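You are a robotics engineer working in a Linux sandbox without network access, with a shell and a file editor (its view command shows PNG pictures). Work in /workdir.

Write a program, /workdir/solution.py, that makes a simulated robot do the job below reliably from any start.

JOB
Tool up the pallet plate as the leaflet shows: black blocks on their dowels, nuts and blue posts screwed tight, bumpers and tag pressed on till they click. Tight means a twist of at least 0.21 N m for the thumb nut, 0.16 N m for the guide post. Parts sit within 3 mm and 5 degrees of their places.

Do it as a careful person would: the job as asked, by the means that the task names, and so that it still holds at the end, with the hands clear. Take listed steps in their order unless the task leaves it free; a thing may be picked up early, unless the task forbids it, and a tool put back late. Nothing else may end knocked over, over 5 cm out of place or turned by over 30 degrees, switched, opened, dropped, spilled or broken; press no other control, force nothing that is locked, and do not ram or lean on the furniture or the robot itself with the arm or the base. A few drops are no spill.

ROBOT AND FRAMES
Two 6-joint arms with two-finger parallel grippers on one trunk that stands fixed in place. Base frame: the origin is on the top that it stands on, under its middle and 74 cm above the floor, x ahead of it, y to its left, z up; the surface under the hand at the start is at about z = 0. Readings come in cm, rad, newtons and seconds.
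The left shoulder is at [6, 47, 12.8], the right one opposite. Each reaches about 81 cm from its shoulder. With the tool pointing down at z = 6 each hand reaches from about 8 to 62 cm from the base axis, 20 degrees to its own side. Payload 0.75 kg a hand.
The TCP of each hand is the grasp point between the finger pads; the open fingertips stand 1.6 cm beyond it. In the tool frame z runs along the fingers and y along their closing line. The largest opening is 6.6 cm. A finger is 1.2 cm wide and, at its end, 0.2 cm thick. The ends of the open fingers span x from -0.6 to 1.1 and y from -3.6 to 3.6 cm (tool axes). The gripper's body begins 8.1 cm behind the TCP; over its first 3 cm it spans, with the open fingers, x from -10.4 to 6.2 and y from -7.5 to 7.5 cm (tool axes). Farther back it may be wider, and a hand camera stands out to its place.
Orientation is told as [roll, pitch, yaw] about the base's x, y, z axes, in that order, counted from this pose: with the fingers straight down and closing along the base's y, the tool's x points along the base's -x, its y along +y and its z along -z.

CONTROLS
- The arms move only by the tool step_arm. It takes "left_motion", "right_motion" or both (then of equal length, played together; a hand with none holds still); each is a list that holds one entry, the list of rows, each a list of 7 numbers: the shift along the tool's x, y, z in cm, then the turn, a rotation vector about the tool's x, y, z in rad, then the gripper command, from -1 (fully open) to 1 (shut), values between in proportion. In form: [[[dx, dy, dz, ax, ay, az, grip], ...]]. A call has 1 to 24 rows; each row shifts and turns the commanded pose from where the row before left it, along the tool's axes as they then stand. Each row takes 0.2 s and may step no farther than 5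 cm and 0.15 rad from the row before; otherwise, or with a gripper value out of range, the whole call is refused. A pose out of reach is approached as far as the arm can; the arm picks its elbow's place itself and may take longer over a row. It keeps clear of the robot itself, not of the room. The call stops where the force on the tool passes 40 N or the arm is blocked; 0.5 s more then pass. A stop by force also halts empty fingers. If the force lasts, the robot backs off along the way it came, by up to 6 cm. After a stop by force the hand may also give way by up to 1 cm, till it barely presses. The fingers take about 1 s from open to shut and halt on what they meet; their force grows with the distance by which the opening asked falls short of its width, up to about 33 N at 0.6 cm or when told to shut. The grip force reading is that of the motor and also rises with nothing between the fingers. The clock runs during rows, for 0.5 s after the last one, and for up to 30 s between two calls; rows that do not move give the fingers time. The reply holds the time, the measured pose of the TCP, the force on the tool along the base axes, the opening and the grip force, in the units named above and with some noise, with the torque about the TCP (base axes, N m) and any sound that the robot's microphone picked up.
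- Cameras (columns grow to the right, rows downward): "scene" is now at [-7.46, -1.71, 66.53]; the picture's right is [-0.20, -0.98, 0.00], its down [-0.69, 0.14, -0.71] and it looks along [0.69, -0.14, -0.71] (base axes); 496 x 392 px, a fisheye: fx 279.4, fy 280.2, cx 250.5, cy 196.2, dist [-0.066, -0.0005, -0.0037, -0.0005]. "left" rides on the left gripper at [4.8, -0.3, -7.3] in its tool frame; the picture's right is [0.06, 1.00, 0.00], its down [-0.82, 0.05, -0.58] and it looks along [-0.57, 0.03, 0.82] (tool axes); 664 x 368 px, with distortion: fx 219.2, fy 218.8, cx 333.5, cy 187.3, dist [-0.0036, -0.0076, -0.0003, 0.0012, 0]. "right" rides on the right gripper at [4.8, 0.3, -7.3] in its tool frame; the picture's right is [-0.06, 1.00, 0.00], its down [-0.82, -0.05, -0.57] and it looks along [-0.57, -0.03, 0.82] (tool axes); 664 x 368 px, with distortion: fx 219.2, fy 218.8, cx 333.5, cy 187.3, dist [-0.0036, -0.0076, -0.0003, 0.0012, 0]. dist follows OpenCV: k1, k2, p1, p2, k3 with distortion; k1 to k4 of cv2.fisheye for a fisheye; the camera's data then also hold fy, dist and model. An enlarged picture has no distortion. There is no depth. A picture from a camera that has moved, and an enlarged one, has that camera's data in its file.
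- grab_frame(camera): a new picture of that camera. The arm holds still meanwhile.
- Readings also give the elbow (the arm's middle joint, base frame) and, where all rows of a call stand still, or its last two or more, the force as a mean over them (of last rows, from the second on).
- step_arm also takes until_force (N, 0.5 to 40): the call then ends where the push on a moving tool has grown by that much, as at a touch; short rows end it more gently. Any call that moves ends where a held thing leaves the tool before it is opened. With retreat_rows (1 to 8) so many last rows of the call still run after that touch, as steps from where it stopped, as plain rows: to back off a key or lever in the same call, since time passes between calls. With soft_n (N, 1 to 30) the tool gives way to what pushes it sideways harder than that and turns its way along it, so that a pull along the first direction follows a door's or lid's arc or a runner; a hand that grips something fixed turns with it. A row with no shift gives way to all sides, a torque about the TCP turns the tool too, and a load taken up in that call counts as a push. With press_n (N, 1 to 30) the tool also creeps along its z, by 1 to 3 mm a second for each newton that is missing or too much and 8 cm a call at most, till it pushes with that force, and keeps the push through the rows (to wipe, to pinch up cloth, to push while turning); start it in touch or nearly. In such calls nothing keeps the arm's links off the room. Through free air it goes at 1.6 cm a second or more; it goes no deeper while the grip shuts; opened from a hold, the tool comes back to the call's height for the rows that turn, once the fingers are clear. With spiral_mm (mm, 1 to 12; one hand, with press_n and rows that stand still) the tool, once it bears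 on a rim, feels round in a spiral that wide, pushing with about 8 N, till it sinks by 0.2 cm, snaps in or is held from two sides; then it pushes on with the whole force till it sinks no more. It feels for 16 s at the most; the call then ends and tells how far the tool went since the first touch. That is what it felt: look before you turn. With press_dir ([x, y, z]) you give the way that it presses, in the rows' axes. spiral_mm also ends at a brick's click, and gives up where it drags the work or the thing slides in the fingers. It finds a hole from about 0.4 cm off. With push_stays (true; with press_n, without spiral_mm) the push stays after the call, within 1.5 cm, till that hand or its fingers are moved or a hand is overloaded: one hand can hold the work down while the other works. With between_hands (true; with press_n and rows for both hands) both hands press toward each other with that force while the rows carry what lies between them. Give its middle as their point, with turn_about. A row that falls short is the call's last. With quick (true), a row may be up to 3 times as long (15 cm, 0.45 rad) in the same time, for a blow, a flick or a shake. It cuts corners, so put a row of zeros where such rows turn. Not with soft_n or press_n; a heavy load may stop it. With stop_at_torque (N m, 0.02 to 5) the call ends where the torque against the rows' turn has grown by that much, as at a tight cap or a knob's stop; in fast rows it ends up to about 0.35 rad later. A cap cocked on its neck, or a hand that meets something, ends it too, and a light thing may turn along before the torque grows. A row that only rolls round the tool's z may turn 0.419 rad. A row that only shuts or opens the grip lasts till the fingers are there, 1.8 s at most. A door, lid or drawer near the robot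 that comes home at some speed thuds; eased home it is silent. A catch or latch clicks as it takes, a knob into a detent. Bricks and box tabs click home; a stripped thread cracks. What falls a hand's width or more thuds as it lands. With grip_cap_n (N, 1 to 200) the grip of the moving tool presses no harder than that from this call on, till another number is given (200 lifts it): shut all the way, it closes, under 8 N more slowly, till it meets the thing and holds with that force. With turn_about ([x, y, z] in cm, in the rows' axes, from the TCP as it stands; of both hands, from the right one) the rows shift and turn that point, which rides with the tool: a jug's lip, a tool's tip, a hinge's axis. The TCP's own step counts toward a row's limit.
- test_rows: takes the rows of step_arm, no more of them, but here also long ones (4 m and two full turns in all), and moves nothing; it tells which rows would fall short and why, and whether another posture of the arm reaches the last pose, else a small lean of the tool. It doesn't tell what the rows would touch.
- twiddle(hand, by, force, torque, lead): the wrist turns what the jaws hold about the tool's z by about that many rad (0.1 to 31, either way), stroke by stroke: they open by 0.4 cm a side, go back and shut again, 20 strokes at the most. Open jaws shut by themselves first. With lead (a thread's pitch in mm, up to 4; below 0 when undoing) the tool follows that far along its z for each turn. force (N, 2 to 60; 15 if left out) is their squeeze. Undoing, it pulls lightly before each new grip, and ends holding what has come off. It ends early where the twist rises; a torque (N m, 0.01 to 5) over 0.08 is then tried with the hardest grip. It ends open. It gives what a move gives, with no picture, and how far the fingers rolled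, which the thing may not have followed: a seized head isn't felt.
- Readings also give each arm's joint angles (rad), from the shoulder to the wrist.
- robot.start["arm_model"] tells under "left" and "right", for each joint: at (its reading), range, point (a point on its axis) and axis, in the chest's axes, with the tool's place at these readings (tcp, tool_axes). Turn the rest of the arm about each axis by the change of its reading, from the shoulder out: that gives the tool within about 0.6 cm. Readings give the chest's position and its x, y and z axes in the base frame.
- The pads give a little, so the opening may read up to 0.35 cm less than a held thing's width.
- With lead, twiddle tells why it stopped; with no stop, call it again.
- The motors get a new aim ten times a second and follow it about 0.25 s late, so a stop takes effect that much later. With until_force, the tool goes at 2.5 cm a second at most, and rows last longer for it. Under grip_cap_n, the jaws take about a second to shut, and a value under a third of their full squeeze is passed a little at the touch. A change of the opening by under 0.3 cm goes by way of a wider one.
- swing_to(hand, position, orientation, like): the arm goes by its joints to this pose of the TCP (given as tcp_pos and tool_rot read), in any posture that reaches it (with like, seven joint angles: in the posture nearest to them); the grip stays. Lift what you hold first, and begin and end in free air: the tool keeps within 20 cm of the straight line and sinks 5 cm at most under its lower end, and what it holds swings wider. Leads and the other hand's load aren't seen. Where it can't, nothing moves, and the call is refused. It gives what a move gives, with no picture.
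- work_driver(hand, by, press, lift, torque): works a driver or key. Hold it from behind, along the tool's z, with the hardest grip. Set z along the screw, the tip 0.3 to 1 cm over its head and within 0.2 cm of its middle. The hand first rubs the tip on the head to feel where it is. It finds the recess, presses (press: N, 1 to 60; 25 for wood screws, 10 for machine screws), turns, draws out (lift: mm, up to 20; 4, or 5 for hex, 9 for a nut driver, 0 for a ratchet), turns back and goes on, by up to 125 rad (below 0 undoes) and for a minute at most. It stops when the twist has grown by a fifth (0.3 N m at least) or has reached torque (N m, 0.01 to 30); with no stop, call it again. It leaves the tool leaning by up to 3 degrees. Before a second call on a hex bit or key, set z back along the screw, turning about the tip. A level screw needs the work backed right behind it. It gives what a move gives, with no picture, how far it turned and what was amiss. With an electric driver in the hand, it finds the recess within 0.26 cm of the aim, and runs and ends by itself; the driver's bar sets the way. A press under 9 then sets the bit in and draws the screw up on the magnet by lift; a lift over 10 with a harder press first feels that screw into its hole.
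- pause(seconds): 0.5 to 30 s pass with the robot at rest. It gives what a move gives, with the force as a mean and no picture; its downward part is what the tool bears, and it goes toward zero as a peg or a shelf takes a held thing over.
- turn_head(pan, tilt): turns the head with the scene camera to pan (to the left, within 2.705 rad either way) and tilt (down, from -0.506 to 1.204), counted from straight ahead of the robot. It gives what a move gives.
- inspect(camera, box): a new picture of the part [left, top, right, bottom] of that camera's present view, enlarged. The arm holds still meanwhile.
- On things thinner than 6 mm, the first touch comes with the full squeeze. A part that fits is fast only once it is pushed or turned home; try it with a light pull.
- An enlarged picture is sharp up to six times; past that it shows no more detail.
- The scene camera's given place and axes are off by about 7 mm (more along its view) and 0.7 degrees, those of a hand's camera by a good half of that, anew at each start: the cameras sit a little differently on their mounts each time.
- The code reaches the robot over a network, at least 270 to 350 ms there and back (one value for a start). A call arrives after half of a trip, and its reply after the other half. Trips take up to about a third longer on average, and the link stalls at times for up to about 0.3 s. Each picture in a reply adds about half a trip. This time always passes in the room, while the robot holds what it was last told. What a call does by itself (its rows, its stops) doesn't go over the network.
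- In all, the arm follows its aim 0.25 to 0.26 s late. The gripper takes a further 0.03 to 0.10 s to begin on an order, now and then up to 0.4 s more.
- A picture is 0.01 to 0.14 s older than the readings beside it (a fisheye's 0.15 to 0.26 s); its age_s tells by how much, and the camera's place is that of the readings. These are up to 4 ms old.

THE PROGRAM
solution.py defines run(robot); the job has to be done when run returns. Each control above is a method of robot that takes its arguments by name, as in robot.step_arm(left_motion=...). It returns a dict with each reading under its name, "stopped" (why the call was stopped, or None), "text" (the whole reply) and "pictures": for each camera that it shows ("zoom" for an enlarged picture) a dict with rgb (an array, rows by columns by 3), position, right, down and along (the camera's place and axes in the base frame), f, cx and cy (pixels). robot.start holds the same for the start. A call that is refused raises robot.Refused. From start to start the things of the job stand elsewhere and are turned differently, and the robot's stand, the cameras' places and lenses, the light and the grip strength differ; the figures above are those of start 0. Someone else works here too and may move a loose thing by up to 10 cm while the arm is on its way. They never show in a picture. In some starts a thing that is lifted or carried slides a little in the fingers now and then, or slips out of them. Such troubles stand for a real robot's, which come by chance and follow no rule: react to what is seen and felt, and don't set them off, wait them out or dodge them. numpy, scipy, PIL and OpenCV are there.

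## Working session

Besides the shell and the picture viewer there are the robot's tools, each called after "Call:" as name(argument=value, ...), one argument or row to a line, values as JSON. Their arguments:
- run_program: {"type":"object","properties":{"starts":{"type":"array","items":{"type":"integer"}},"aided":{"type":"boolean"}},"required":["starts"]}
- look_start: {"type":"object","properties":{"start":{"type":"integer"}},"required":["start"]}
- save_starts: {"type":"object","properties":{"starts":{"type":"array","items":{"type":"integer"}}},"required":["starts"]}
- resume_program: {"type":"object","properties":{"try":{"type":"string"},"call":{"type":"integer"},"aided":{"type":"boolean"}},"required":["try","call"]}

Start 0 reads:
t: 0.0
left_tcp_pos: [34.44, 7.71, 22.45]
left_tool_rot: [0.019, 0.014, -0.007]
left_contact_force: [0.2, 0.3, -0.9]
left_ft_torque: [-0.04, 0.0, 0.01]
left_width: 6.6
left_grasp_force: 0.1
left_joint angles: [0.944, 0.501, 0.0, 0.864, 0.0, 1.801, 0.937]
left_elbow: [17.44, 31.07, 36.16]
right_tcp_pos: [39.46, -46.9, 21.96]
right_tool_rot: [-0.001, 0.021, -0.002]
right_contact_force: [-0.1, -0.1, -0.7]
right_ft_torque: [0.04, 0.0, -0.02]
right_width: 6.58
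right_grasp_force: 0.2
right_joint angles: [0.003, -0.066, 0.0, 1.679, -0.002, 1.553, 0.003]
right_elbow: [9.89, -46.89, 43.24]
chest position: [0.01, 0.02, 12.78]
chest axes: [[1.0, 0.0, 0.0], [0.0, 1.0, 0.0], [0.0, 0.0, 1.0]]
head pan, tilt: [-0.197, 0.785]
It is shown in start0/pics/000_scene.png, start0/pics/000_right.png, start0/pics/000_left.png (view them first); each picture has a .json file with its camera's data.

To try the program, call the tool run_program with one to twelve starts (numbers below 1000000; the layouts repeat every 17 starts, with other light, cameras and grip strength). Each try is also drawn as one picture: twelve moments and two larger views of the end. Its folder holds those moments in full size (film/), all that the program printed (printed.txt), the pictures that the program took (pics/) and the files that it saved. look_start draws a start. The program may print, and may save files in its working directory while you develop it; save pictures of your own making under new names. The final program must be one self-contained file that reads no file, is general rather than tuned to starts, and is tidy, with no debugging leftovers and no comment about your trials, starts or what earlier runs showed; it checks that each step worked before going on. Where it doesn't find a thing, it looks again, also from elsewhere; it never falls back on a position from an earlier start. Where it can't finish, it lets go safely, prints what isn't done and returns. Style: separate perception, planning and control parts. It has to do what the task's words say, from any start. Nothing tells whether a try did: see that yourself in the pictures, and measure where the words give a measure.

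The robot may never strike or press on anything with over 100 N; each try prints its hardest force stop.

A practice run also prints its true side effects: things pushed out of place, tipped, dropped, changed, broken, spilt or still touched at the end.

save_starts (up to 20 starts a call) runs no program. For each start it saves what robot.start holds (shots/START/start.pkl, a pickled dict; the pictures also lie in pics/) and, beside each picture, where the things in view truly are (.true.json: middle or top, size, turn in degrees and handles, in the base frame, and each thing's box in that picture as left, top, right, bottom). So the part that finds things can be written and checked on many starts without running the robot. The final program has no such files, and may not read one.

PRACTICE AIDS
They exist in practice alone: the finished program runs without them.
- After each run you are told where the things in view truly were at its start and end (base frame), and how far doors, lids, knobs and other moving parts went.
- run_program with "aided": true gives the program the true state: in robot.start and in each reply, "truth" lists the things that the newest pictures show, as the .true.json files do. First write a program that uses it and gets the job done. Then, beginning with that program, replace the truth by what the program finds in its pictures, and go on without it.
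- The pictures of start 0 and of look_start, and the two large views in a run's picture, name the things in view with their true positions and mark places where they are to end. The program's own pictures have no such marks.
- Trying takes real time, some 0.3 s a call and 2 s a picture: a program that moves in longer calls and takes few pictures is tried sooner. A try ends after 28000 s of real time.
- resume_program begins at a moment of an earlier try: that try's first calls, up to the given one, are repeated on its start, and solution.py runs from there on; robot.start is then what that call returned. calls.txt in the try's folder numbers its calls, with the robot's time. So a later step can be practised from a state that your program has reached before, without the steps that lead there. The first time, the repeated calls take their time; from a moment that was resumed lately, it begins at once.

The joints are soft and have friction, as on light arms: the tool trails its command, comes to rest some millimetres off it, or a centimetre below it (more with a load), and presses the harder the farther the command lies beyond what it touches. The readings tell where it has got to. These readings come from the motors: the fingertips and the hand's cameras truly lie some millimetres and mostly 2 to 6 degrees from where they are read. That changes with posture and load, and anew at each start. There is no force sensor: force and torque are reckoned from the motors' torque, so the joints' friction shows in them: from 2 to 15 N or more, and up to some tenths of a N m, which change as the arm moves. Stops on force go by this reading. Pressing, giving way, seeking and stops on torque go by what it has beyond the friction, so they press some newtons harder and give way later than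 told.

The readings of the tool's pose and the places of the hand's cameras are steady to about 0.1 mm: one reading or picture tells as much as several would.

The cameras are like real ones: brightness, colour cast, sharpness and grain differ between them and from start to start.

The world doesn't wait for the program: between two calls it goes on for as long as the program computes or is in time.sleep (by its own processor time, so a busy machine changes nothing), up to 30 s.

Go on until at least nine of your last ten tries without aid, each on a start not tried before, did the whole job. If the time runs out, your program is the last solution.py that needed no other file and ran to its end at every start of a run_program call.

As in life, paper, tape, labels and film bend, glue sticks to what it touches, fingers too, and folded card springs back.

```bash
cd /workdir; ls -laR . | head -50; cat start0/pics/*.json; nproc; free -g; python3 -c "import cv2, scipy, numpy; print(cv2.__version__, scipy.__version__, numpy.__version__)"; python3 --version
```

```text
.:
total 16
drwxr-xr-x  4 agent agent 4096 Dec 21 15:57 .
drwxr-xr-x 22 root  root  4096 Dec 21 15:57 ..
drwxr-xr-x  2 agent agent 4096 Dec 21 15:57 pics
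drwxr-xr-x  3 agent agent 4096 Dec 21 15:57 start0

./pics:
total 8
drwxr-xr-x 2 agent agent 4096 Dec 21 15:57 .
drwxr-xr-x 4 agent agent 4096 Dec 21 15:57 ..

./start0:
total 12
drwxr-xr-x 3 agent agent 4096 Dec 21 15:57 .
drwxr-xr-x 4 agent agent 4096 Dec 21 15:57 ..
drwxr-xr-x 2 agent agent 4096 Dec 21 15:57 pics

./start0/pics:
total 888
drwxr-xr-x 2 agent agent   4096 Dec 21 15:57 .
drwxr-xr-x 3 agent agent   4096 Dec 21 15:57 ..
-rw-r--r-- 1 agent agent    274 Jan  1  1970 000_left.json
-rw-r--r-- 1 agent agent 318804 Jan  1  1970 000_left.png
-rw-r--r-- 1 agent agent    276 Jan  1  1970 000_right.json
-rw-r--r-- 1 agent agent 281673 Jan  1  1970 000_right.png
-rw-r--r-- 1 agent agent    273 Jan  1  1970 000_scene.json
-rw-r--r-- 1 agent agent 284647 Jan  1  1970 000_scene.png
{"position": [29.89, 7.31, 29.81], "right": [-0.0528, 0.9984, 0.0196], "down": [0.8249, 0.0325, 0.5643], "along": [0.5628, 0.0459, -0.8253], "f": 219.2, "cx": 333.5, "cy": 187.3, "fy": 218.8, "dist": [-0.0036, -0.0076, -0.0003, 0.0012, 0], "model": "radial", "age_s": 0.026}{"position": [34.93, -46.57, 29.29], "right": [0.0609, 0.9981, -0.0032], "down": [0.829, -0.0488, 0.557], "along": [0.5558, -0.0365, -0.8306], "f": 219.2, "cx": 333.5, "cy": 187.3, "fy": 218.8, "dist": [-0.0036, -0.0076, -0.0003, 0.0012, 0], "model": "radial", "age_s": 0.031}{"position": [-7.46, -1.71, 66.53], "right": [-0.1964, -0.9805, 0.0], "down": [-0.6931, 0.1388, -0.7074], "along": [0.6936, -0.1389, -0.7068], "f": 279.4, "cx": 250.5, "cy": 196.2, "fy": 280.2, "dist": [-0.066, -0.0005, -0.0037, -0.0005], "model": "fisheye", "age_s": 0.17}2
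               total        used        free      shared  buff/cache   available
Mem:               3           0           3           0           0           3
Swap:              0           0           0
4.12.0 1.16.1 2.3.5
Python 3.13.15
```

View /workdir/start0/pics/000_scene.png

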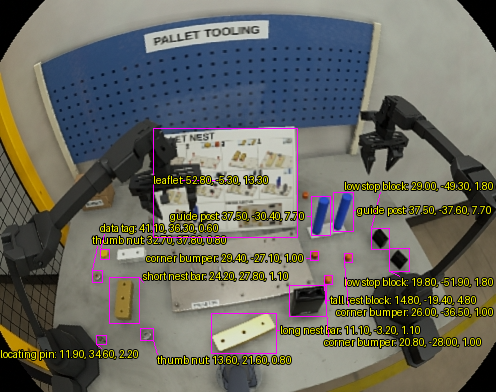

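View /workdir/start0/pics/000_right.png

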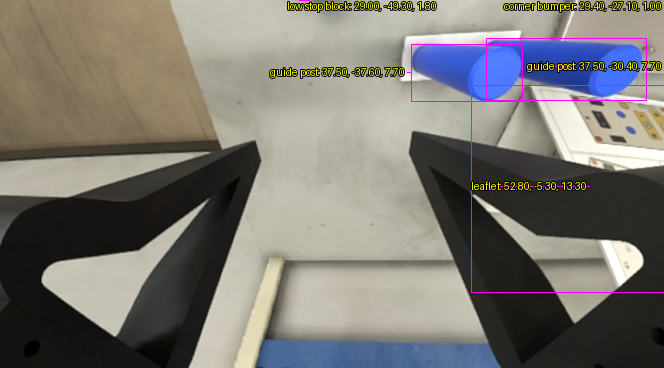

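View /workdir/start0/pics/000_left.png

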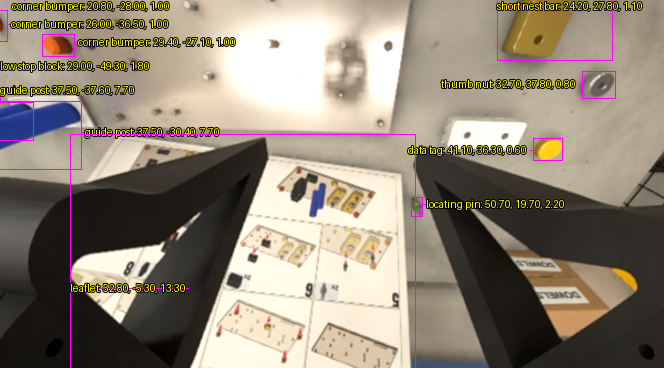

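Call:
save_starts(
  starts=[0,1,2,3,4,5,6,7,8,9,10,11,12,13,14,15,16],
)

```text
shots/0: start.pkl, pics/000_scene.true.json, pics/000_right.true.json, pics/000_left.true.json
shots/1: start.pkl, pics/000_scene.true.json, pics/000_right.true.json, pics/000_left.true.json
shots/2: start.pkl, pics/000_scene.true.json, pics/000_right.true.json, pics/000_left.true.json
shots/3: start.pkl, pics/000_scene.true.json, pics/000_right.true.json, pics/000_left.true.json
shots/4: start.pkl, pics/000_scene.true.json, pics/000_right.true.json, pics/000_left.true.json
shots/5: start.pkl, pics/000_scene.true.json, pics/000_right.true.json, pics/000_left.true.json
shots/6: start.pkl, pics/000_scene.true.json, pics/000_right.true.json, pics/000_left.true.json
shots/7: start.pkl, pics/000_scene.true.json, pics/000_right.true.json, pics/000_left.true.json
shots/8: start.pkl, pics/000_scene.true.json, pics/000_right.true.json, pics/000_left.true.json
shots/9: start.pkl, pics/000_scene.true.json, pics/000_right.true.json, pics/000_left.true.json
shots/10: start.pkl, pics/000_scene.true.json, pics/000_right.true.json, pics/000_left.true.json
shots/11: start.pkl, pics/000_scene.true.json, pics/000_right.true.json, pics/000_left.true.json
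shots/12: start.pkl, pics/000_scene.true.json, pics/000_right.true.json, pics/000_left.true.json
shots/13: start.pkl, pics/000_scene.true.json, pics/000_right.true.json, pics/000_left.true.json
shots/14: start.pkl, pics/000_scene.true.json, pics/000_right.true.json, pics/000_left.true.json
shots/15: start.pkl, pics/000_scene.true.json, pics/000_right.true.json, pics/000_left.true.json
shots/16: start.pkl, pics/000_scene.true.json, pics/000_right.true.json, pics/000_left.true.json
```

Call:
look_start(
  start=1,
)

```text
t: 0.0
left_tcp_pos: [32.97, 12.73, 22.58]
left_tool_rot: [0.017, 0.012, -0.004]
left_contact_force: [-0.4, 0.3, 0.1]
left_ft_torque: [0.03, -0.01, 0.0]
left_width: 6.61
left_grasp_force: 0.0
left_joint angles: [0.904, 0.284, 0.0, 1.197, 0.0, 1.681, 0.899]
left_elbow: [14.8, 35.99, 39.78]
right_tcp_pos: [39.49, -46.84, 22.13]
right_tool_rot: [0.0, 0.019, 0.0]
right_contact_force: [0.0, 0.2, -0.7]
right_ft_torque: [0.0, -0.01, 0.05]
right_width: 6.62
right_grasp_force: 0.0
right_joint angles: [0.005, -0.068, 0.0, 1.674, 0.0, 1.555, 0.003]
right_elbow: [9.65, -46.83, 43.02]
chest position: [-0.0, 0.0, 12.79]
chest axes: [[1.0, 0.0, 0.0], [0.0, 1.0, 0.0], [0.0, 0.0, 1.0]]
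head pan, tilt: [-0.255, 1.016]
pictures: runs/002_start1/pics/000_scene.png, runs/002_start1/pics/000_right.png, runs/002_start1/pics/000_left.png
```

```bash
cd /workdir; ls -R shots/0 runs; cat shots/0/pics/000_scene.true.json; echo; python3 -c "
import pickle
d=pickle.load(open('shots/0/start.pkl','rb'))
for k,v in d.items():
    if k!='pictures': print(k, repr(v))
for k,v in d['pictures'].items():
    print(k,{a:(b if a!='rgb' else b.shape) for a,b in v.items()})
"
```

```text
runs:
002_start1

runs/002_start1:
pics

runs/002_start1/pics:
000_left.json
000_left.png
000_right.json
000_right.png
000_scene.json
000_scene.png

shots/0:
pics
start.pkl

shots/0/pics:
000_left.json
000_left.png
000_left.true.json
000_right.json
000_right.png
000_right.true.json
000_scene.json
000_scene.png
000_scene.true.json
{"time_s": 0.0, "things": [{"name": "long nest bar", "centre": [11.1, -3.2, 1.1], "size": [4.4, 14.8, 2.2], "yaw": -165.0, "tilt": 0, "foot_top_z": [0.0, 2.2], "box": [211, 313, 276, 353]}, {"name": "locating pin", "centre": [11.9, 34.6, 2.2], "size": [1.5, 1.5, 4.4], "yaw": 131.0, "tilt": 0, "foot_top_z": [0.0, 4.4], "box": [96, 335, 106, 344]}, {"name": "low stop block", "centre": [19.8, -51.9, 1.8], "size": [4.8, 2.4, 3.6], "yaw": 21.0, "tilt": 0, "foot_top_z": [0.0, 3.6], "box": [389, 248, 409, 271]}, {"name": "short nest bar", "centre": [24.2, 27.8, 1.1], "size": [4.4, 11.6, 2.2], "yaw": -94.0, "tilt": 0, "foot_top_z": [0.0, 2.2], "box": [109, 277, 139, 323]}, {"name": "locating pin", "centre": [50.7, 19.7, 2.2], "size": [1.5, 1.5, 4.4], "yaw": -44.0, "tilt": 0, "foot_top_z": [0.0, 4.4]}, {"name": "low stop block", "centre": [29.0, -49.3, 1.8], "size": [4.8, 2.4, 3.6], "yaw": -167.0, "tilt": 0, "foot_top_z": [0.0, 3.6], "box": [371, 228, 389, 249]}, {"name": "tall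 rest block", "centre": [14.8, -19.4, 4.8], "size": [7.2, 3.6, 9.6], "yaw": 83.0, "tilt": 0, "foot_top_z": [0.0, 9.6], "box": [289, 285, 326, 316]}, {"name": "thumb nut", "centre": [13.6, 21.6, 0.8], "size": [2.8, 2.8, 1.5], "yaw": 3.0, "tilt": 0, "foot_top_z": [0.0, 1.5], "box": [140, 328, 153, 340]}, {"name": "thumb nut", "centre": [32.7, 37.8, 0.8], "size": [2.8, 2.8, 1.5], "yaw": 32.0, "tilt": 0, "foot_top_z": [0.0, 1.5], "box": [92, 270, 102, 282]}, {"name": "guide post", "centre": [37.5, -30.4, 7.7], "size": [3.0, 3.0, 13.7], "yaw": -90.0, "tilt": 0, "foot_top_z": [0.8, 14.5], "box": [311, 196, 330, 235]}, {"name": "guide post", "centre": [37.5, -37.6, 7.7], "size": [3.0, 3.0, 13.7], "yaw": -90.0, "tilt": 0, "foot_top_z": [0.8, 14.5], "box": [333, 192, 353, 231]}, {"name": "corner bumper", "centre": [26.0, -36.5, 1.0], "size": [2.0, 2.0, 2.0], "yaw": 146.0, "tilt": 0, "foot_top_z": [0.0, 2.0], "box": [344, 253, 352, 262]}, {"name": "corner bumper", "centre": [20.8, -28.0, 1.0], "size": [2.0, 2.0, 2.0], "yaw": -56.0, "tilt": 0, "foot_top_z": [0.0, 2.0], "box": [324, 275, 332, 284]}, {"name": "corner bumper", "centre": [29.4, -27.1, 1.0], "size": [2.0, 2.0, 2.0], "yaw": -55.0, "tilt": 0, "foot_top_z": [0.0, 2.0], "box": [310, 251, 318, 260]}, {"name": "data tag", "centre": [41.1, 36.3, 0.6], "size": [3.0, 3.0, 1.2], "yaw": 96.0, "tilt": 0, "foot_top_z": [0.0, 1.2], "box": [100, 249, 109, 259]}, {"name": "leaflet", "centre": [52.8, -5.3, 13.3], "size": [42.0, 19.3, 26.5], "yaw": -97.0, "tilt": 0, "foot_top_z": [0.0, 26.5], "box": [153, 128, 297, 237]}]}
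stopped None
text 't: 0.0\nleft_tcp_pos: [34.44, 7.71, 22.45]\nleft_tool_rot: [0.019, 0.014, -0.007]\nleft_contact_force: [0.2, 0.3, -0.9]\nleft_ft_torque: [-0.04, 0.0, 0.01]\nleft_width: 6.6\nleft_grasp_force: 0.1\nleft_joint angles: [0.944, 0.501, 0.0, 0.864, 0.0, 1.801, 0.937]\nleft_elbow: [17.44, 31.07, 36.16]\nright_tcp_pos: [39.46, -46.9, 21.96]\nright_tool_rot: [-0.001, 0.021, -0.002]\nright_contact_force: [-0.1, -0.1, -0.7]\nright_ft_torque: [0.04, 0.0, -0.02]\nright_width: 6.58\nright_grasp_force: 0.2\nright_joint angles: [0.003, -0.066, 0.0, 1.679, -0.002, 1.553, 0.003]\nright_elbow: [9.89, -46.89, 43.24]\nchest position: [0.01, 0.02, 12.78]\nchest axes: [[1.0, 0.0, 0.0], [0.0, 1.0, 0.0], [0.0, 0.0, 1.0]]\nhead pan, tilt: [-0.197, 0.785]'
t 0.0
left_tcp_pos [34.44, 7.71, 22.45]
left_tool_rot [0.019, 0.014, -0.007]
left_contact_force [0.2, 0.3, -0.9]
left_ft_torque [-0.04, 0.0, 0.01]
left_width 6.6
left_grasp_force 0.1
left_joint angles [0.944, 0.501, 0.0, 0.864, 0.0, 1.801, 0.937]
left_elbow [17.44, 31.07, 36.16]
right_tcp_pos [39.46, -46.9, 21.96]
right_tool_rot [-0.001, 0.021, -0.002]
right_contact_force [-0.1, -0.1, -0.7]
right_ft_torque [0.04, 0.0, -0.02]
right_width 6.58
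right_grasp_force 0.2
right_joint angles [0.003, -0.066, 0.0, 1.679, -0.002, 1.553, 0.003]
right_elbow [9.89, -46.89, 43.24]
chest position [0.01, 0.02, 12.78]
chest axes [[1.0, 0.0, 0.0], [0.0, 1.0, 0.0], [0.0, 0.0, 1.0]]
head pan, tilt [-0.197, 0.785]
arm_model {'left': {'at': [0.94405, 0.50056, 0.0, 0.86341, 0.00035, 1.80118, 0.93672], 'range': [[-3.05433, 3.05433], [-1.81514, 1.22173], [0.0, 0.0], [0.03491, 3.10669], [-3.05433, 3.05433], [-1.8326, 2.19911], [-3.05433, 3.05433]], 'point': [[6.0, 47.0, -4.8], [6.0, 47.0, 0.0], [6.0, 47.0, 0.0], [17.51, 31.11, 23.46], [28.99, 15.25, 27.57], [34.73, 7.33, 29.63], [34.58, 7.52, 19.16]], 'axis': [[0.0, 0.0, -1.0], [0.8099, 0.5865, 0.0], [0.0, 0.0, 0.0], [0.8099, 0.5865, 0.0], [-0.574, 0.7927, -0.2054], [0.81, 0.5865, -0.0004], [0.0141, -0.0188, 0.9997]], 'slides': [False, False, False, False, False, False, False], 'tcp': [34.46, 7.7, 9.66], 'tool_axes': [[-0.9999, 0.0066, 0.0134], [0.0068, 0.9998, 0.0187], [-0.0133, 0.0188, -0.9997]]}, 'right': {'at': [0.00401, -0.06702, 0.0, 1.67831, -0.00192, 1.55282, 0.00436], 'range': [[-3.05433, 3.05433], [-1.81514, 1.22173], [0.0, 0.0], [0.03491, 3.10669], [-3.05433, 3.05433], [-1.8326, 2.19911], [-3.05433, 3.05433]], 'point': [[6.0, -47.0, -4.8], [6.0, -47.0, 0.0], [6.0, -47.0, 0.0], [9.93, -46.98, 30.33], [29.92, -46.9, 29.52], [39.91, -46.86, 29.12], [39.67, -46.88, 18.65]], 'axis': [[0.0, 0.0, 1.0], [-0.004, 1.0, 0.0], [0.0, 0.0, 0.0], [-0.004, 1.0, 0.0], [0.9992, 0.004, -0.0405], [-0.0041, 1.0, -0.0019], [-0.0225, -0.002, -0.9997]], 'slides': [False, False, False, False, False, False, False], 'tcp': [39.47, -46.9, 9.15], 'tool_axes': [[-0.9998, 0.0011, 0.0217], [0.001, 1.0, -0.002], [-0.0217, -0.002, -0.9998]]}}
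scene {'position': array([-7.46, -1.71, 66.53]), 'right': array([-0.1964, -0.9805,  0.    ]), 'down': array([-0.6931,  0.1388, -0.7074]), 'along': array([ 0.6936, -0.1389, -0.7068]), 'f': 279.4, 'cx': 250.5, 'cy': 196.2, 'fy': 280.2, 'dist': array([-0.066 , -0.0005, -0.0037, -0.0005]), 'model': 'fisheye', 'age_s': 0.17, 'rgb': (392, 496, 3)}
right {'position': array([ 34.93, -46.57,  29.29]), 'right': array([ 0.0609,  0.9981, -0.0032]), 'down': array([ 0.829 , -0.0488,  0.557 ]), 'along': array([ 0.5558, -0.0365, -0.8306]), 'f': 219.2, 'cx': 333.5, 'cy': 187.3, 'fy': 218.8, 'dist': array([-0.0036, -0.0076, -0.0003,  0.0012,  0.    ]), 'model': 'radial', 'age_s': 0.031, 'rgb': (368, 664, 3)}
left {'position': array([29.89,  7.31, 29.81]), 'right': array([-0.0528,  0.9984,  0.0196]), 'down': array([0.8249, 0.0325, 0.5643]), 'along': array([ 0.5628,  0.0459, -0.8253]), 'f': 219.2, 'cx': 333.5, 'cy': 187.3, 'fy': 218.8, 'dist': array([-0.0036, -0.0076, -0.0003,  0.0012,  0.    ]), 'model': 'radial', 'age_s': 0.026, 'rgb': (368, 664, 3)}
```

View /workdir/runs/002_start1/pics/000_scene.png

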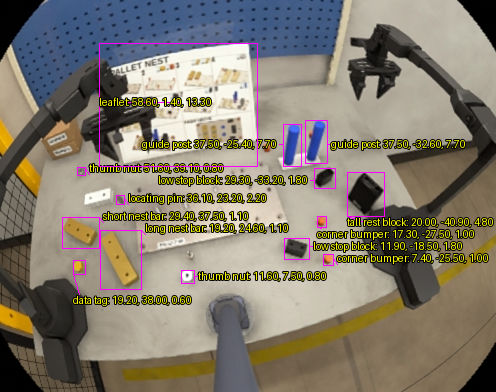

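```bash
cd /workdir; mkdir -p dev view; cat > dev/mont.py <<'E'
import sys,cv2,numpy as np
def mont(files,out,cols=3,scale=1.0):
    ims=[cv2.imread(f) if isinstance(f,str) else f for f in files]
    h=max(i.shape[0] for i in ims); w=max(i.shape[1] for i in ims)
    rows=(len(ims)+cols-1)//cols
    M=np.zeros((rows*h,cols*w,3),np.uint8)
    for k,i in enumerate(ims):
        M[(k//cols)*h:(k//cols)*h+i.shape[0],(k%cols)*w:(k%cols)*w+i.shape[1]]=i
        if isinstance(files[k],str):
            cv2.putText(M,'/'.join(files[k].split('/')[-3:]).replace('/pics',''),((k%cols)*w+3,(k//cols)*h+12),0,0.4,(0,255,255),1)
    if scale!=1: M=cv2.resize(M,None,fx=scale,fy=scale,interpolation=cv2.INTER_CUBIC if scale>1 else cv2.INTER_AREA)
    cv2.imwrite(out,M)
if __name__=='__main__':
    mont(sys.argv[4:],sys.argv[1],int(sys.argv[2]),float(sys.argv[3]))
E
python3 dev/mont.py view/a.png 3 1 shots/{0,1,2,3,4,5,6,7,8}/pics/000_scene.png
python3 dev/mont.py view/b.png 3 1 shots/{9,10,11,12,13,14,15,16}/pics/000_scene.png
cat > solution.py <<'E'
import numpy as np, pickle
def run(robot):
    r=robot.step_arm(left_motion=[[[0,2.0,0,0,0,0,-1]]*18])
    print(r['text'])
    r=robot.grab_frame(camera='scene')
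    print(r['text'])
    for box in ([140,115,310,245],[150,120,235,185],[220,120,305,185],[150,175,235,240],[220,175,305,240],[160,220,330,320],[160,230,245,315],[235,225,320,310],[80,230,170,350],[300,180,420,320]):
        r=robot.inspect(camera='scene',box=box)
        print(r['text'], {a:(b if a!='rgb' else b.shape) for a,b in r['pictures']['zoom'].items()})
E
```

```text
(no output)
```

Call:
run_program(
  starts=[0],
  aided=true,
)

```text
start 0: the program ran to its end; ended at 10 s after 12 calls; force stops 0; side effects: none; picture: runs/003_start0/film.png
truly, at the start (base frame, cm): long nest bar middle [11.1, -3.2, 1.1], turned -165.0 degrees; locating pin middle [11.9, 34.6, 2.2], turned 131.0 degrees; low stop block middle [19.8, -51.9, 1.8], turned 21.0 degrees; short nest bar middle [24.2, 27.8, 1.1], turned -94.0 degrees; locating pin middle [50.7, 19.7, 2.2], turned -44.0 degrees; low stop block middle [29.0, -49.3, 1.8], turned -167.0 degrees; tall rest block middle [14.8, -19.4, 4.8], turned 83.0 degrees; thumb nut middle [13.6, 21.6, 0.8], turned 3.0 degrees; thumb nut middle [32.7, 37.8, 0.8], turned 32.0 degrees; guide post middle [37.5, -30.4, 7.7], turned -90.0 degrees; guide post middle [37.5, -37.6, 7.7], turned -90.0 degrees; corner bumper middle [26.0, -36.5, 1.0], turned 146.0 degrees; corner bumper middle [20.8, -28.0, 1.0], turned -56.0 degrees; corner bumper middle [29.4, -27.1, 1.0], turned -55.0 degrees; data tag middle [41.1, 36.3, 0.6], turned 96.0 degrees; leaflet middle [52.8, -5.3, 13.3], turned -97.0 degrees
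truly, at the end (base frame, cm): long nest bar middle [11.1, -3.2, 1.1], turned -165.0 degrees; locating pin middle [11.9, 34.6, 2.2], turned 131.0 degrees; low stop block middle [19.8, -51.9, 1.8], turned 21.0 degrees; short nest bar middle [24.2, 27.8, 1.1], turned -94.0 degrees; locating pin middle [50.7, 19.7, 2.2], turned -44.0 degrees; low stop block middle [29.0, -49.3, 1.8], turned -167.0 degrees; tall rest block middle [14.8, -19.4, 4.8], turned 83.0 degrees; thumb nut middle [13.6, 21.6, 0.8], turned 3.0 degrees; thumb nut middle [32.7, 37.8, 0.8], turned 32.0 degrees; guide post middle [37.5, -30.4, 7.7], turned -90.0 degrees; guide post middle [37.5, -37.6, 7.7], turned -90.0 degrees; corner bumper middle [26.0, -36.5, 1.0], turned 146.0 degrees; corner bumper middle [20.8, -28.0, 1.0], turned -56.0 degrees; corner bumper middle [29.4, -27.1, 1.0], turned -55.0 degrees; corner bumper middle [52.7, -32.0, 1.0], turned 134.0 degrees; data tag middle [41.1, 36.3, 0.6], turned 96.0 degrees
0.6936, -0.1389, -0.7068]), 'f': 1473.7, 'cx': 577.7, 'cy': 496.1, 'age_s': 0.164, 'rgb': (496, 496, 3)}
5.59 times; it has an f, cx and cy of its own {'position': array([-7.46, -1.71, 66.53]), 'right': array([-0.1964, -0.9805,  0.    ]), 'down': array([-0.6931,  0.1388, -0.7074]), 'along': array([ 0.6936, -0.1389, -0.7068]), 'f': 1561.2, 'cx': 176.5, 'cy': 501.6, 'age_s': 0.165, 'rgb': (496, 496, 3)}
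5.41 times; it has an f, cx and cy of its own {'position': array([-7.46, -1.71, 66.53]), 'right': array([-0.1964, -0.9805,  0.    ]), 'down': array([-0.6931,  0.1388, -0.7074]), 'along': array([ 0.6936, -0.1389, -0.7068]), 'f': 1511.6, 'cx': 579.8, 'cy': 182.1, 'age_s': 0.166, 'rgb': (496, 496, 3)}
5.71 times; it has an f, cx and cy of its own {'position': array([-7.46, -1.71, 66.53]), 'right': array([-0.1964, -0.9805,  0.    ]), 'down': array([-0.6931,  0.1388, -0.7074]), 'along': array([ 0.6936, -0.1389, -0.7068]), 'f': 1596.1, 'cx': 176.5, 'cy': 181.3, 'age_s': 0.181, 'rgb': (496, 496, 3)}
2.57 times; it has an f, cx and cy of its own {'position': array([-7.46, -1.71, 66.53]), 'right': array([-0.1964, -0.9805,  0.    ]), 'down': array([-0.6931,  0.1388, -0.7074]), 'along': array([ 0.6936, -0.1389, -0.7068]), 'f': 717.3, 'cx': 265.4, 'cy': 36.1, 'age_s': 0.162, 'rgb': (496, 496, 3)}
4.93 times; it has an f, cx and cy of its own {'position': array([-7.46, -1.71, 66.53]), 'right': array([-0.1963, -0.9805,  0.    ]), 'down': array([-0.6931,  0.1388, -0.7074]), 'along': array([ 0.6936, -0.1389, -0.7068]), 'f': 1378.2, 'cx': 514.6, 'cy': -167.2, 'age_s': 0.16, 'rgb': (496, 496, 3)}
5.15 times; it has an f, cx and cy of its own {'position': array([-7.46, -1.71, 66.53]), 'right': array([-0.1964, -0.9805,  0.    ]), 'down': array([-0.6931,  0.1388, -0.7074]), 'along': array([ 0.6936, -0.1389, -0.7068]), 'f': 1439.7, 'cx': 93.1, 'cy': -148.9, 'age_s': 0.174, 'rgb': (496, 496, 3)}
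2.69 times; it has an f, cx and cy of its own {'position': array([-7.46, -1.71, 66.53]), 'right': array([-0.1964, -0.9805,  0.    ]), 'down': array([-0.6931,  0.1388, -0.7074]), 'along': array([ 0.6936, -0.1389, -0.7068]), 'f': 752.4, 'cx': 688.9, 'cy': -94.7, 'age_s': 0.176, 'rgb': (496, 496, 3)}
2.71 times; it has an f, cx and cy of its own {'position': array([-7.46, -1.71, 66.53]), 'right': array([-0.1964, -0.9805,  0.    ]), 'down': array([-0.6931,  0.1388, -0.7074]), 'along': array([ 0.6936, -0.1389, -0.7068]), 'f': 758.1, 'cx': -125.1, 'cy': 51.7, 'age_s': 0.18, 'rgb': (496, 496, 3)}
```

View /workdir/view/a.png

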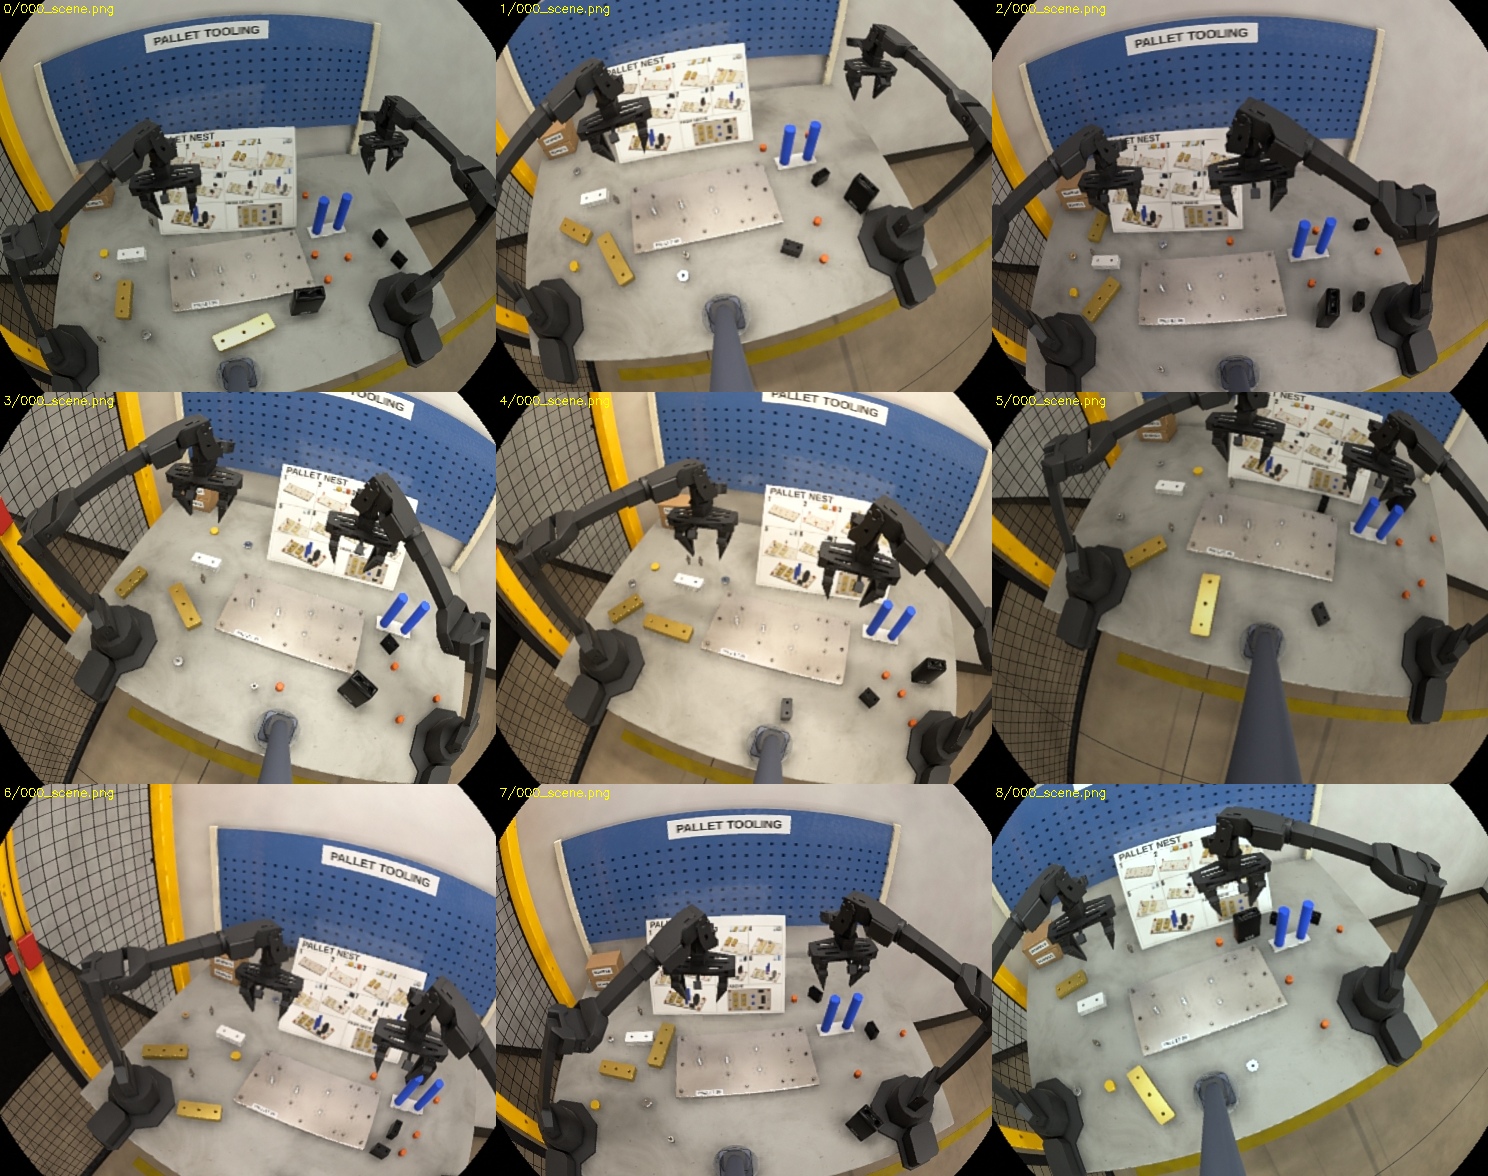

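View /workdir/view/b.png

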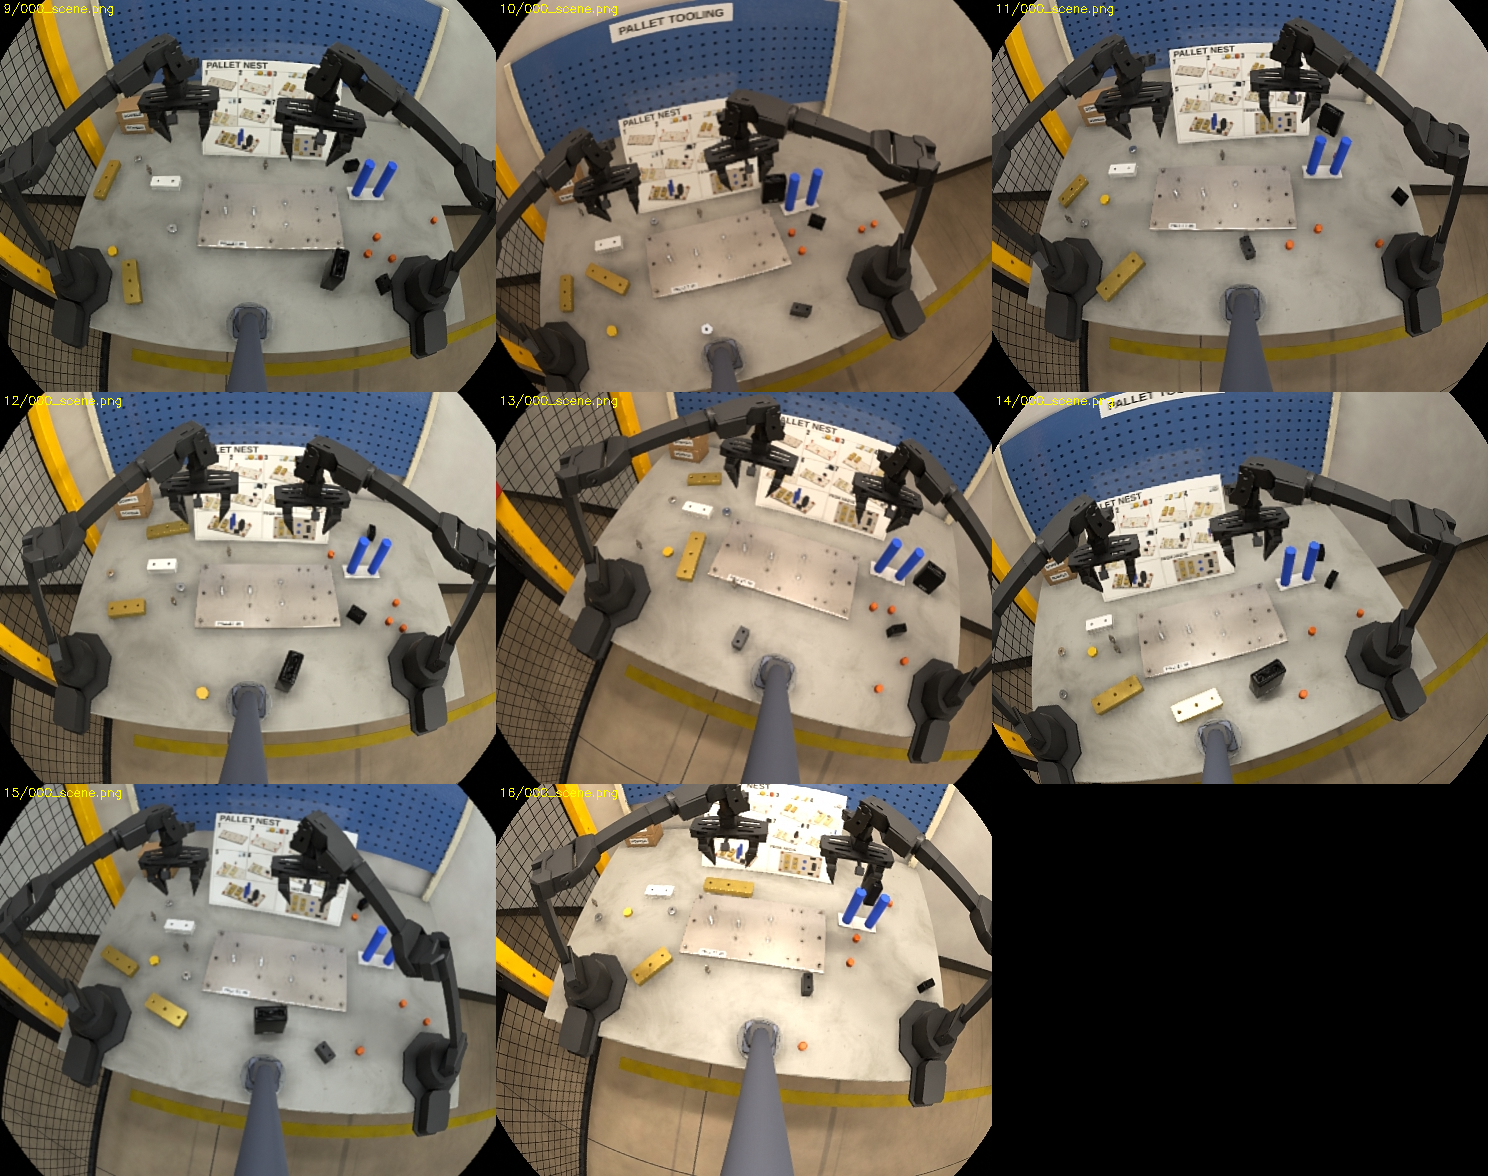

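```bash
cd /workdir; ls runs/003_start0 runs/003_start0/pics runs/003_start0/film; cat runs/003_start0/calls.txt; head -30 runs/003_start0/printed.txt
```

```text
runs/003_start0:
calls.txt
film
film.png
pics
printed.txt
solution.py

runs/003_start0/film:
00_0s.png
01_0s.png
02_0s.png
03_5s.png
04_5s.png
05_5s.png
06_5s.png
07_5s.png
08_5s.png
09_10s.png
10_10s.png
11_10s.png

runs/003_start0/pics:
000_left.json
000_left.png
000_right.json
000_right.png
000_scene.json
000_scene.png
002_scene.json
002_scene.png
003_zoom.json
003_zoom.png
004_zoom.json
004_zoom.png
005_zoom.json
005_zoom.png
006_zoom.json
006_zoom.png
007_zoom.json
007_zoom.png
008_zoom.json
008_zoom.png
009_zoom.json
009_zoom.png
010_zoom.json
010_zoom.png
011_zoom.json
011_zoom.png
012_zoom.json
012_zoom.png
1 4.3 s step_arm
2 4.6 s grab_frame
3 5.1 s inspect
4 5.6 s inspect
5 6.1 s inspect
6 6.6 s inspect
7 7.1 s inspect
8 7.5 s inspect
9 8.1 s inspect
10 8.6 s inspect
11 9.1 s inspect
12 9.5 s inspect
t: 4.3
left_tcp_pos: [34.85, 43.68, 22.93]
left_tool_rot: [0.004, 0.019, -0.005]
left_contact_force: [8.4, -1.6, 3.7]
left_ft_torque: [0.06, -0.05, 0.1]
left_width: 6.6
left_grasp_force: 0.0
left_joint angles: [0.115, -0.215, 0.0, 1.801, 0.0, 1.574, 0.11]
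left_elbow: [5.18, 46.93, 43.5]
right_tcp_pos: [39.44, -46.94, 21.96]
right_tool_rot: [-0.003, 0.022, -0.002]
right_contact_force: [-0.9, 0.7, -0.2]
right_ft_torque: [0.07, -0.07, 0.04]
right_width: 6.58
right_grasp_force: 0.0
right_joint angles: [0.003, -0.066, 0.0, 1.679, -0.003, 1.553, 0.005]
right_elbow: [9.89, -46.89, 43.24]
left joints allow a turn about the tool's z of: [3.142, -2.967]
chest position: [0.01, 0.02, 12.78]
chest axes: [[1.0, 0.0, 0.0], [0.0, 1.0, 0.0], [0.0, 0.0, 1.0]]
head pan, tilt: [-0.197, 0.785]
taken
2.67 times; it has an f, cx and cy of its own {'position': array([-7.46, -1.71, 66.53]), 'right': array([-0.1964, -0.9805,  0.    ]), 'down': array([-0.6931,  0.1388, -0.7074]), 'along': array([ 0.6936, -0.1389, -0.7068]), 'f': 747.3, 'cx': 327.8, 'cy': 297.5, 'age_s': 0.169, 'rgb': (496, 496, 3)}
5.27 times; it has an f, cx and cy of its own {'position': array([-7.46, -1.71, 66.53]), 'right': array([-0.1964, -0.9805,  0.    ]), 'down': array([-0.6931,  0.1388, -0.7074]), 'along': array([ 0.6936, -0.1389, -0.7068]), 'f': 1473.7, 'cx': 577.7, 'cy': 496.1, 'age_s': 0.164, 'rgb': (496, 496, 3)}
5.59 times; it has an f, cx and cy of its own {'position': array([-7.46, -1.71, 66.53]), 'right': array([-0.1964, -0.9805,  0.    ]), 'down': array([-0.6931,  0.1388, -0.7074]), 'along': array([ 0.6936, -0.1389, -0.7068]), 'f': 1561.2, 'cx': 176.5, 'cy': 501.6, 'age_s': 0.165, 'rgb': (496, 496, 3)}
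5.41 times; it has an f, cx and cy of its own {'position': array([-7.46, -1.71, 66.53]), 'right': array([-0.1964, -0.9805,  0.    ]), 'down': array([-0.6931,  0.1388, -0.7074]), 'along': array([ 0.6936, -0.1389, -0.7068]), 'f': 1511.6, 'cx': 579.8, 'cy': 182.1, 'age_s': 0.166, 'rgb': (496, 496, 3)}
5.71 times; it has an f, cx and cy of its own {'position': array([-7.46, -1.71, 66.53]), 'right': array([-0.1964, -0.9805,  0.    ]), 'down': array([-0.6931,  0.1388, -0.7074]), 'along': array([ 0.6936, -0.1389, -0.7068]), 'f': 1596.1, 'cx': 176.5, 'cy': 181.3, 'age_s': 0.181, 'rgb': (496, 496, 3)}
2.57 times; it has an f, cx and cy of its own {'position': array([-7.46, -1.71, 66.53]), 'right': array([-0.1964, -0.9805,  0.    ]), 'down': array([-0.6931,  0.1388, -0.7074]), 'along': array([ 0.6936, -0.1389, -0.7068]), 'f': 717.3, 'cx': 265.4, 'cy': 36.1, 'age_s': 0.162, 'rgb': (496, 496, 3)}
4.93 times; it has an f, cx and cy of its own {'position': array([-7.46, -1.71, 66.53]), 'right': array([-0.1963, -0.9805,  0.    ]), 'down': array([-0.6931,  0.1388, -0.7074]), 'along': array([ 0.6936, -0.1389, -0.7068]), 'f': 1378.2, 'cx': 514.6, 'cy': -167.2, 'age_s': 0.16, 'rgb': (496, 496, 3)}
5.15 times; it has an f, cx and cy of its own {'position': array([-7.46, -1.71, 66.53]), 'right': array([-0.1964, -0.9805,  0.    ]), 'down': array([-0.6931,  0.1388, -0.7074]), 'along': array([ 0.6936, -0.1389, -0.7068]), 'f': 1439.7, 'cx': 93.1, 'cy': -148.9, 'age_s': 0.174, 'rgb': (496, 496, 3)}
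```

View /workdir/runs/003_start0/film.png

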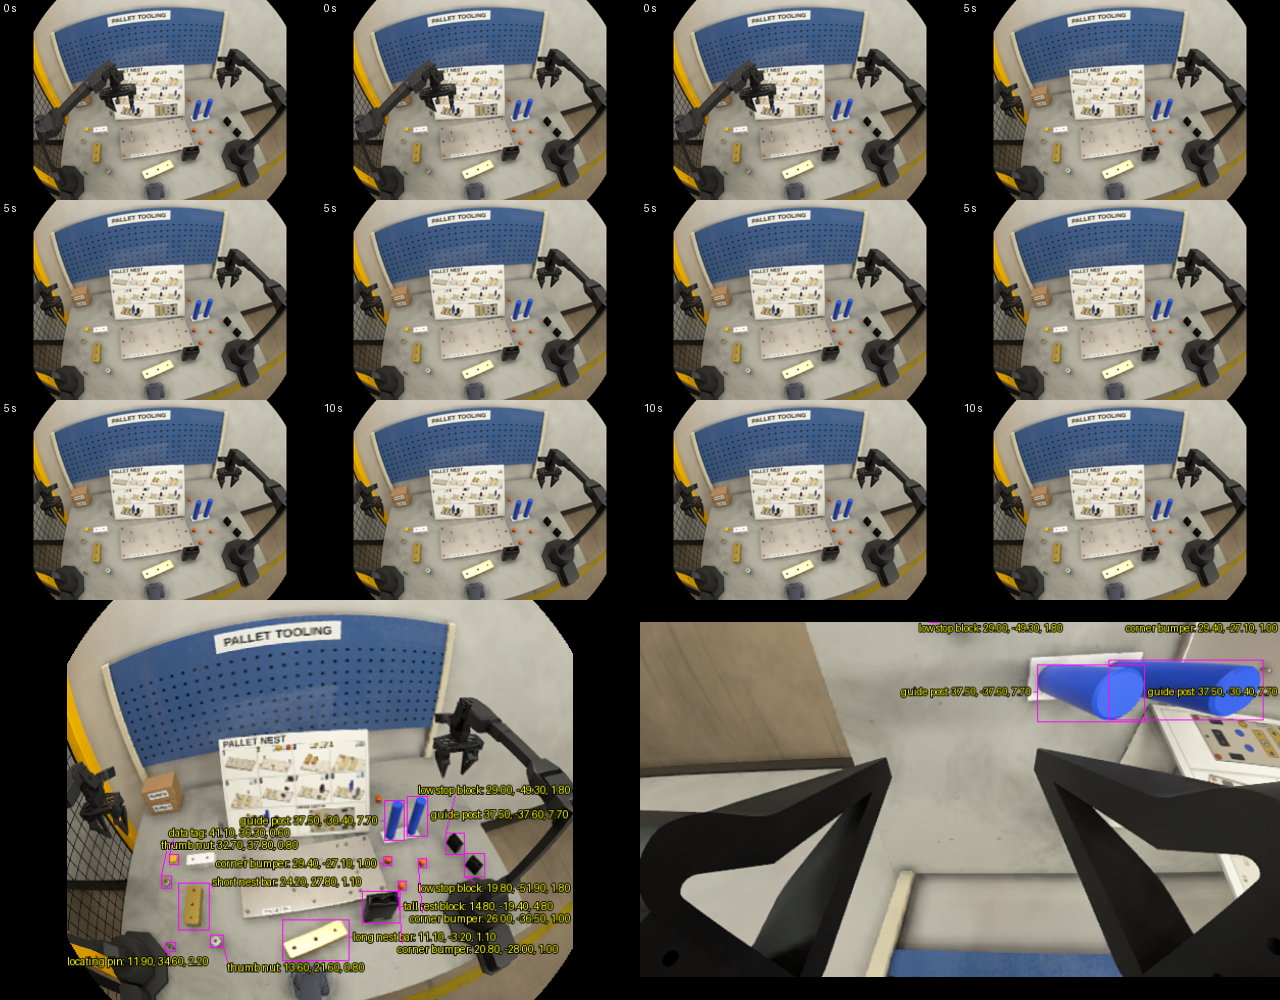

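```bash
cd /workdir; P=runs/003_start0/pics; python3 dev/mont.py view/a.png 2 1.6 $P/00{4,5,6,7}_zoom.png;  python3 dev/mont.py view/b.png 3 1.1 $P/0{03,08,09,10,11,12}_zoom.png
```

```text
(no output)
```

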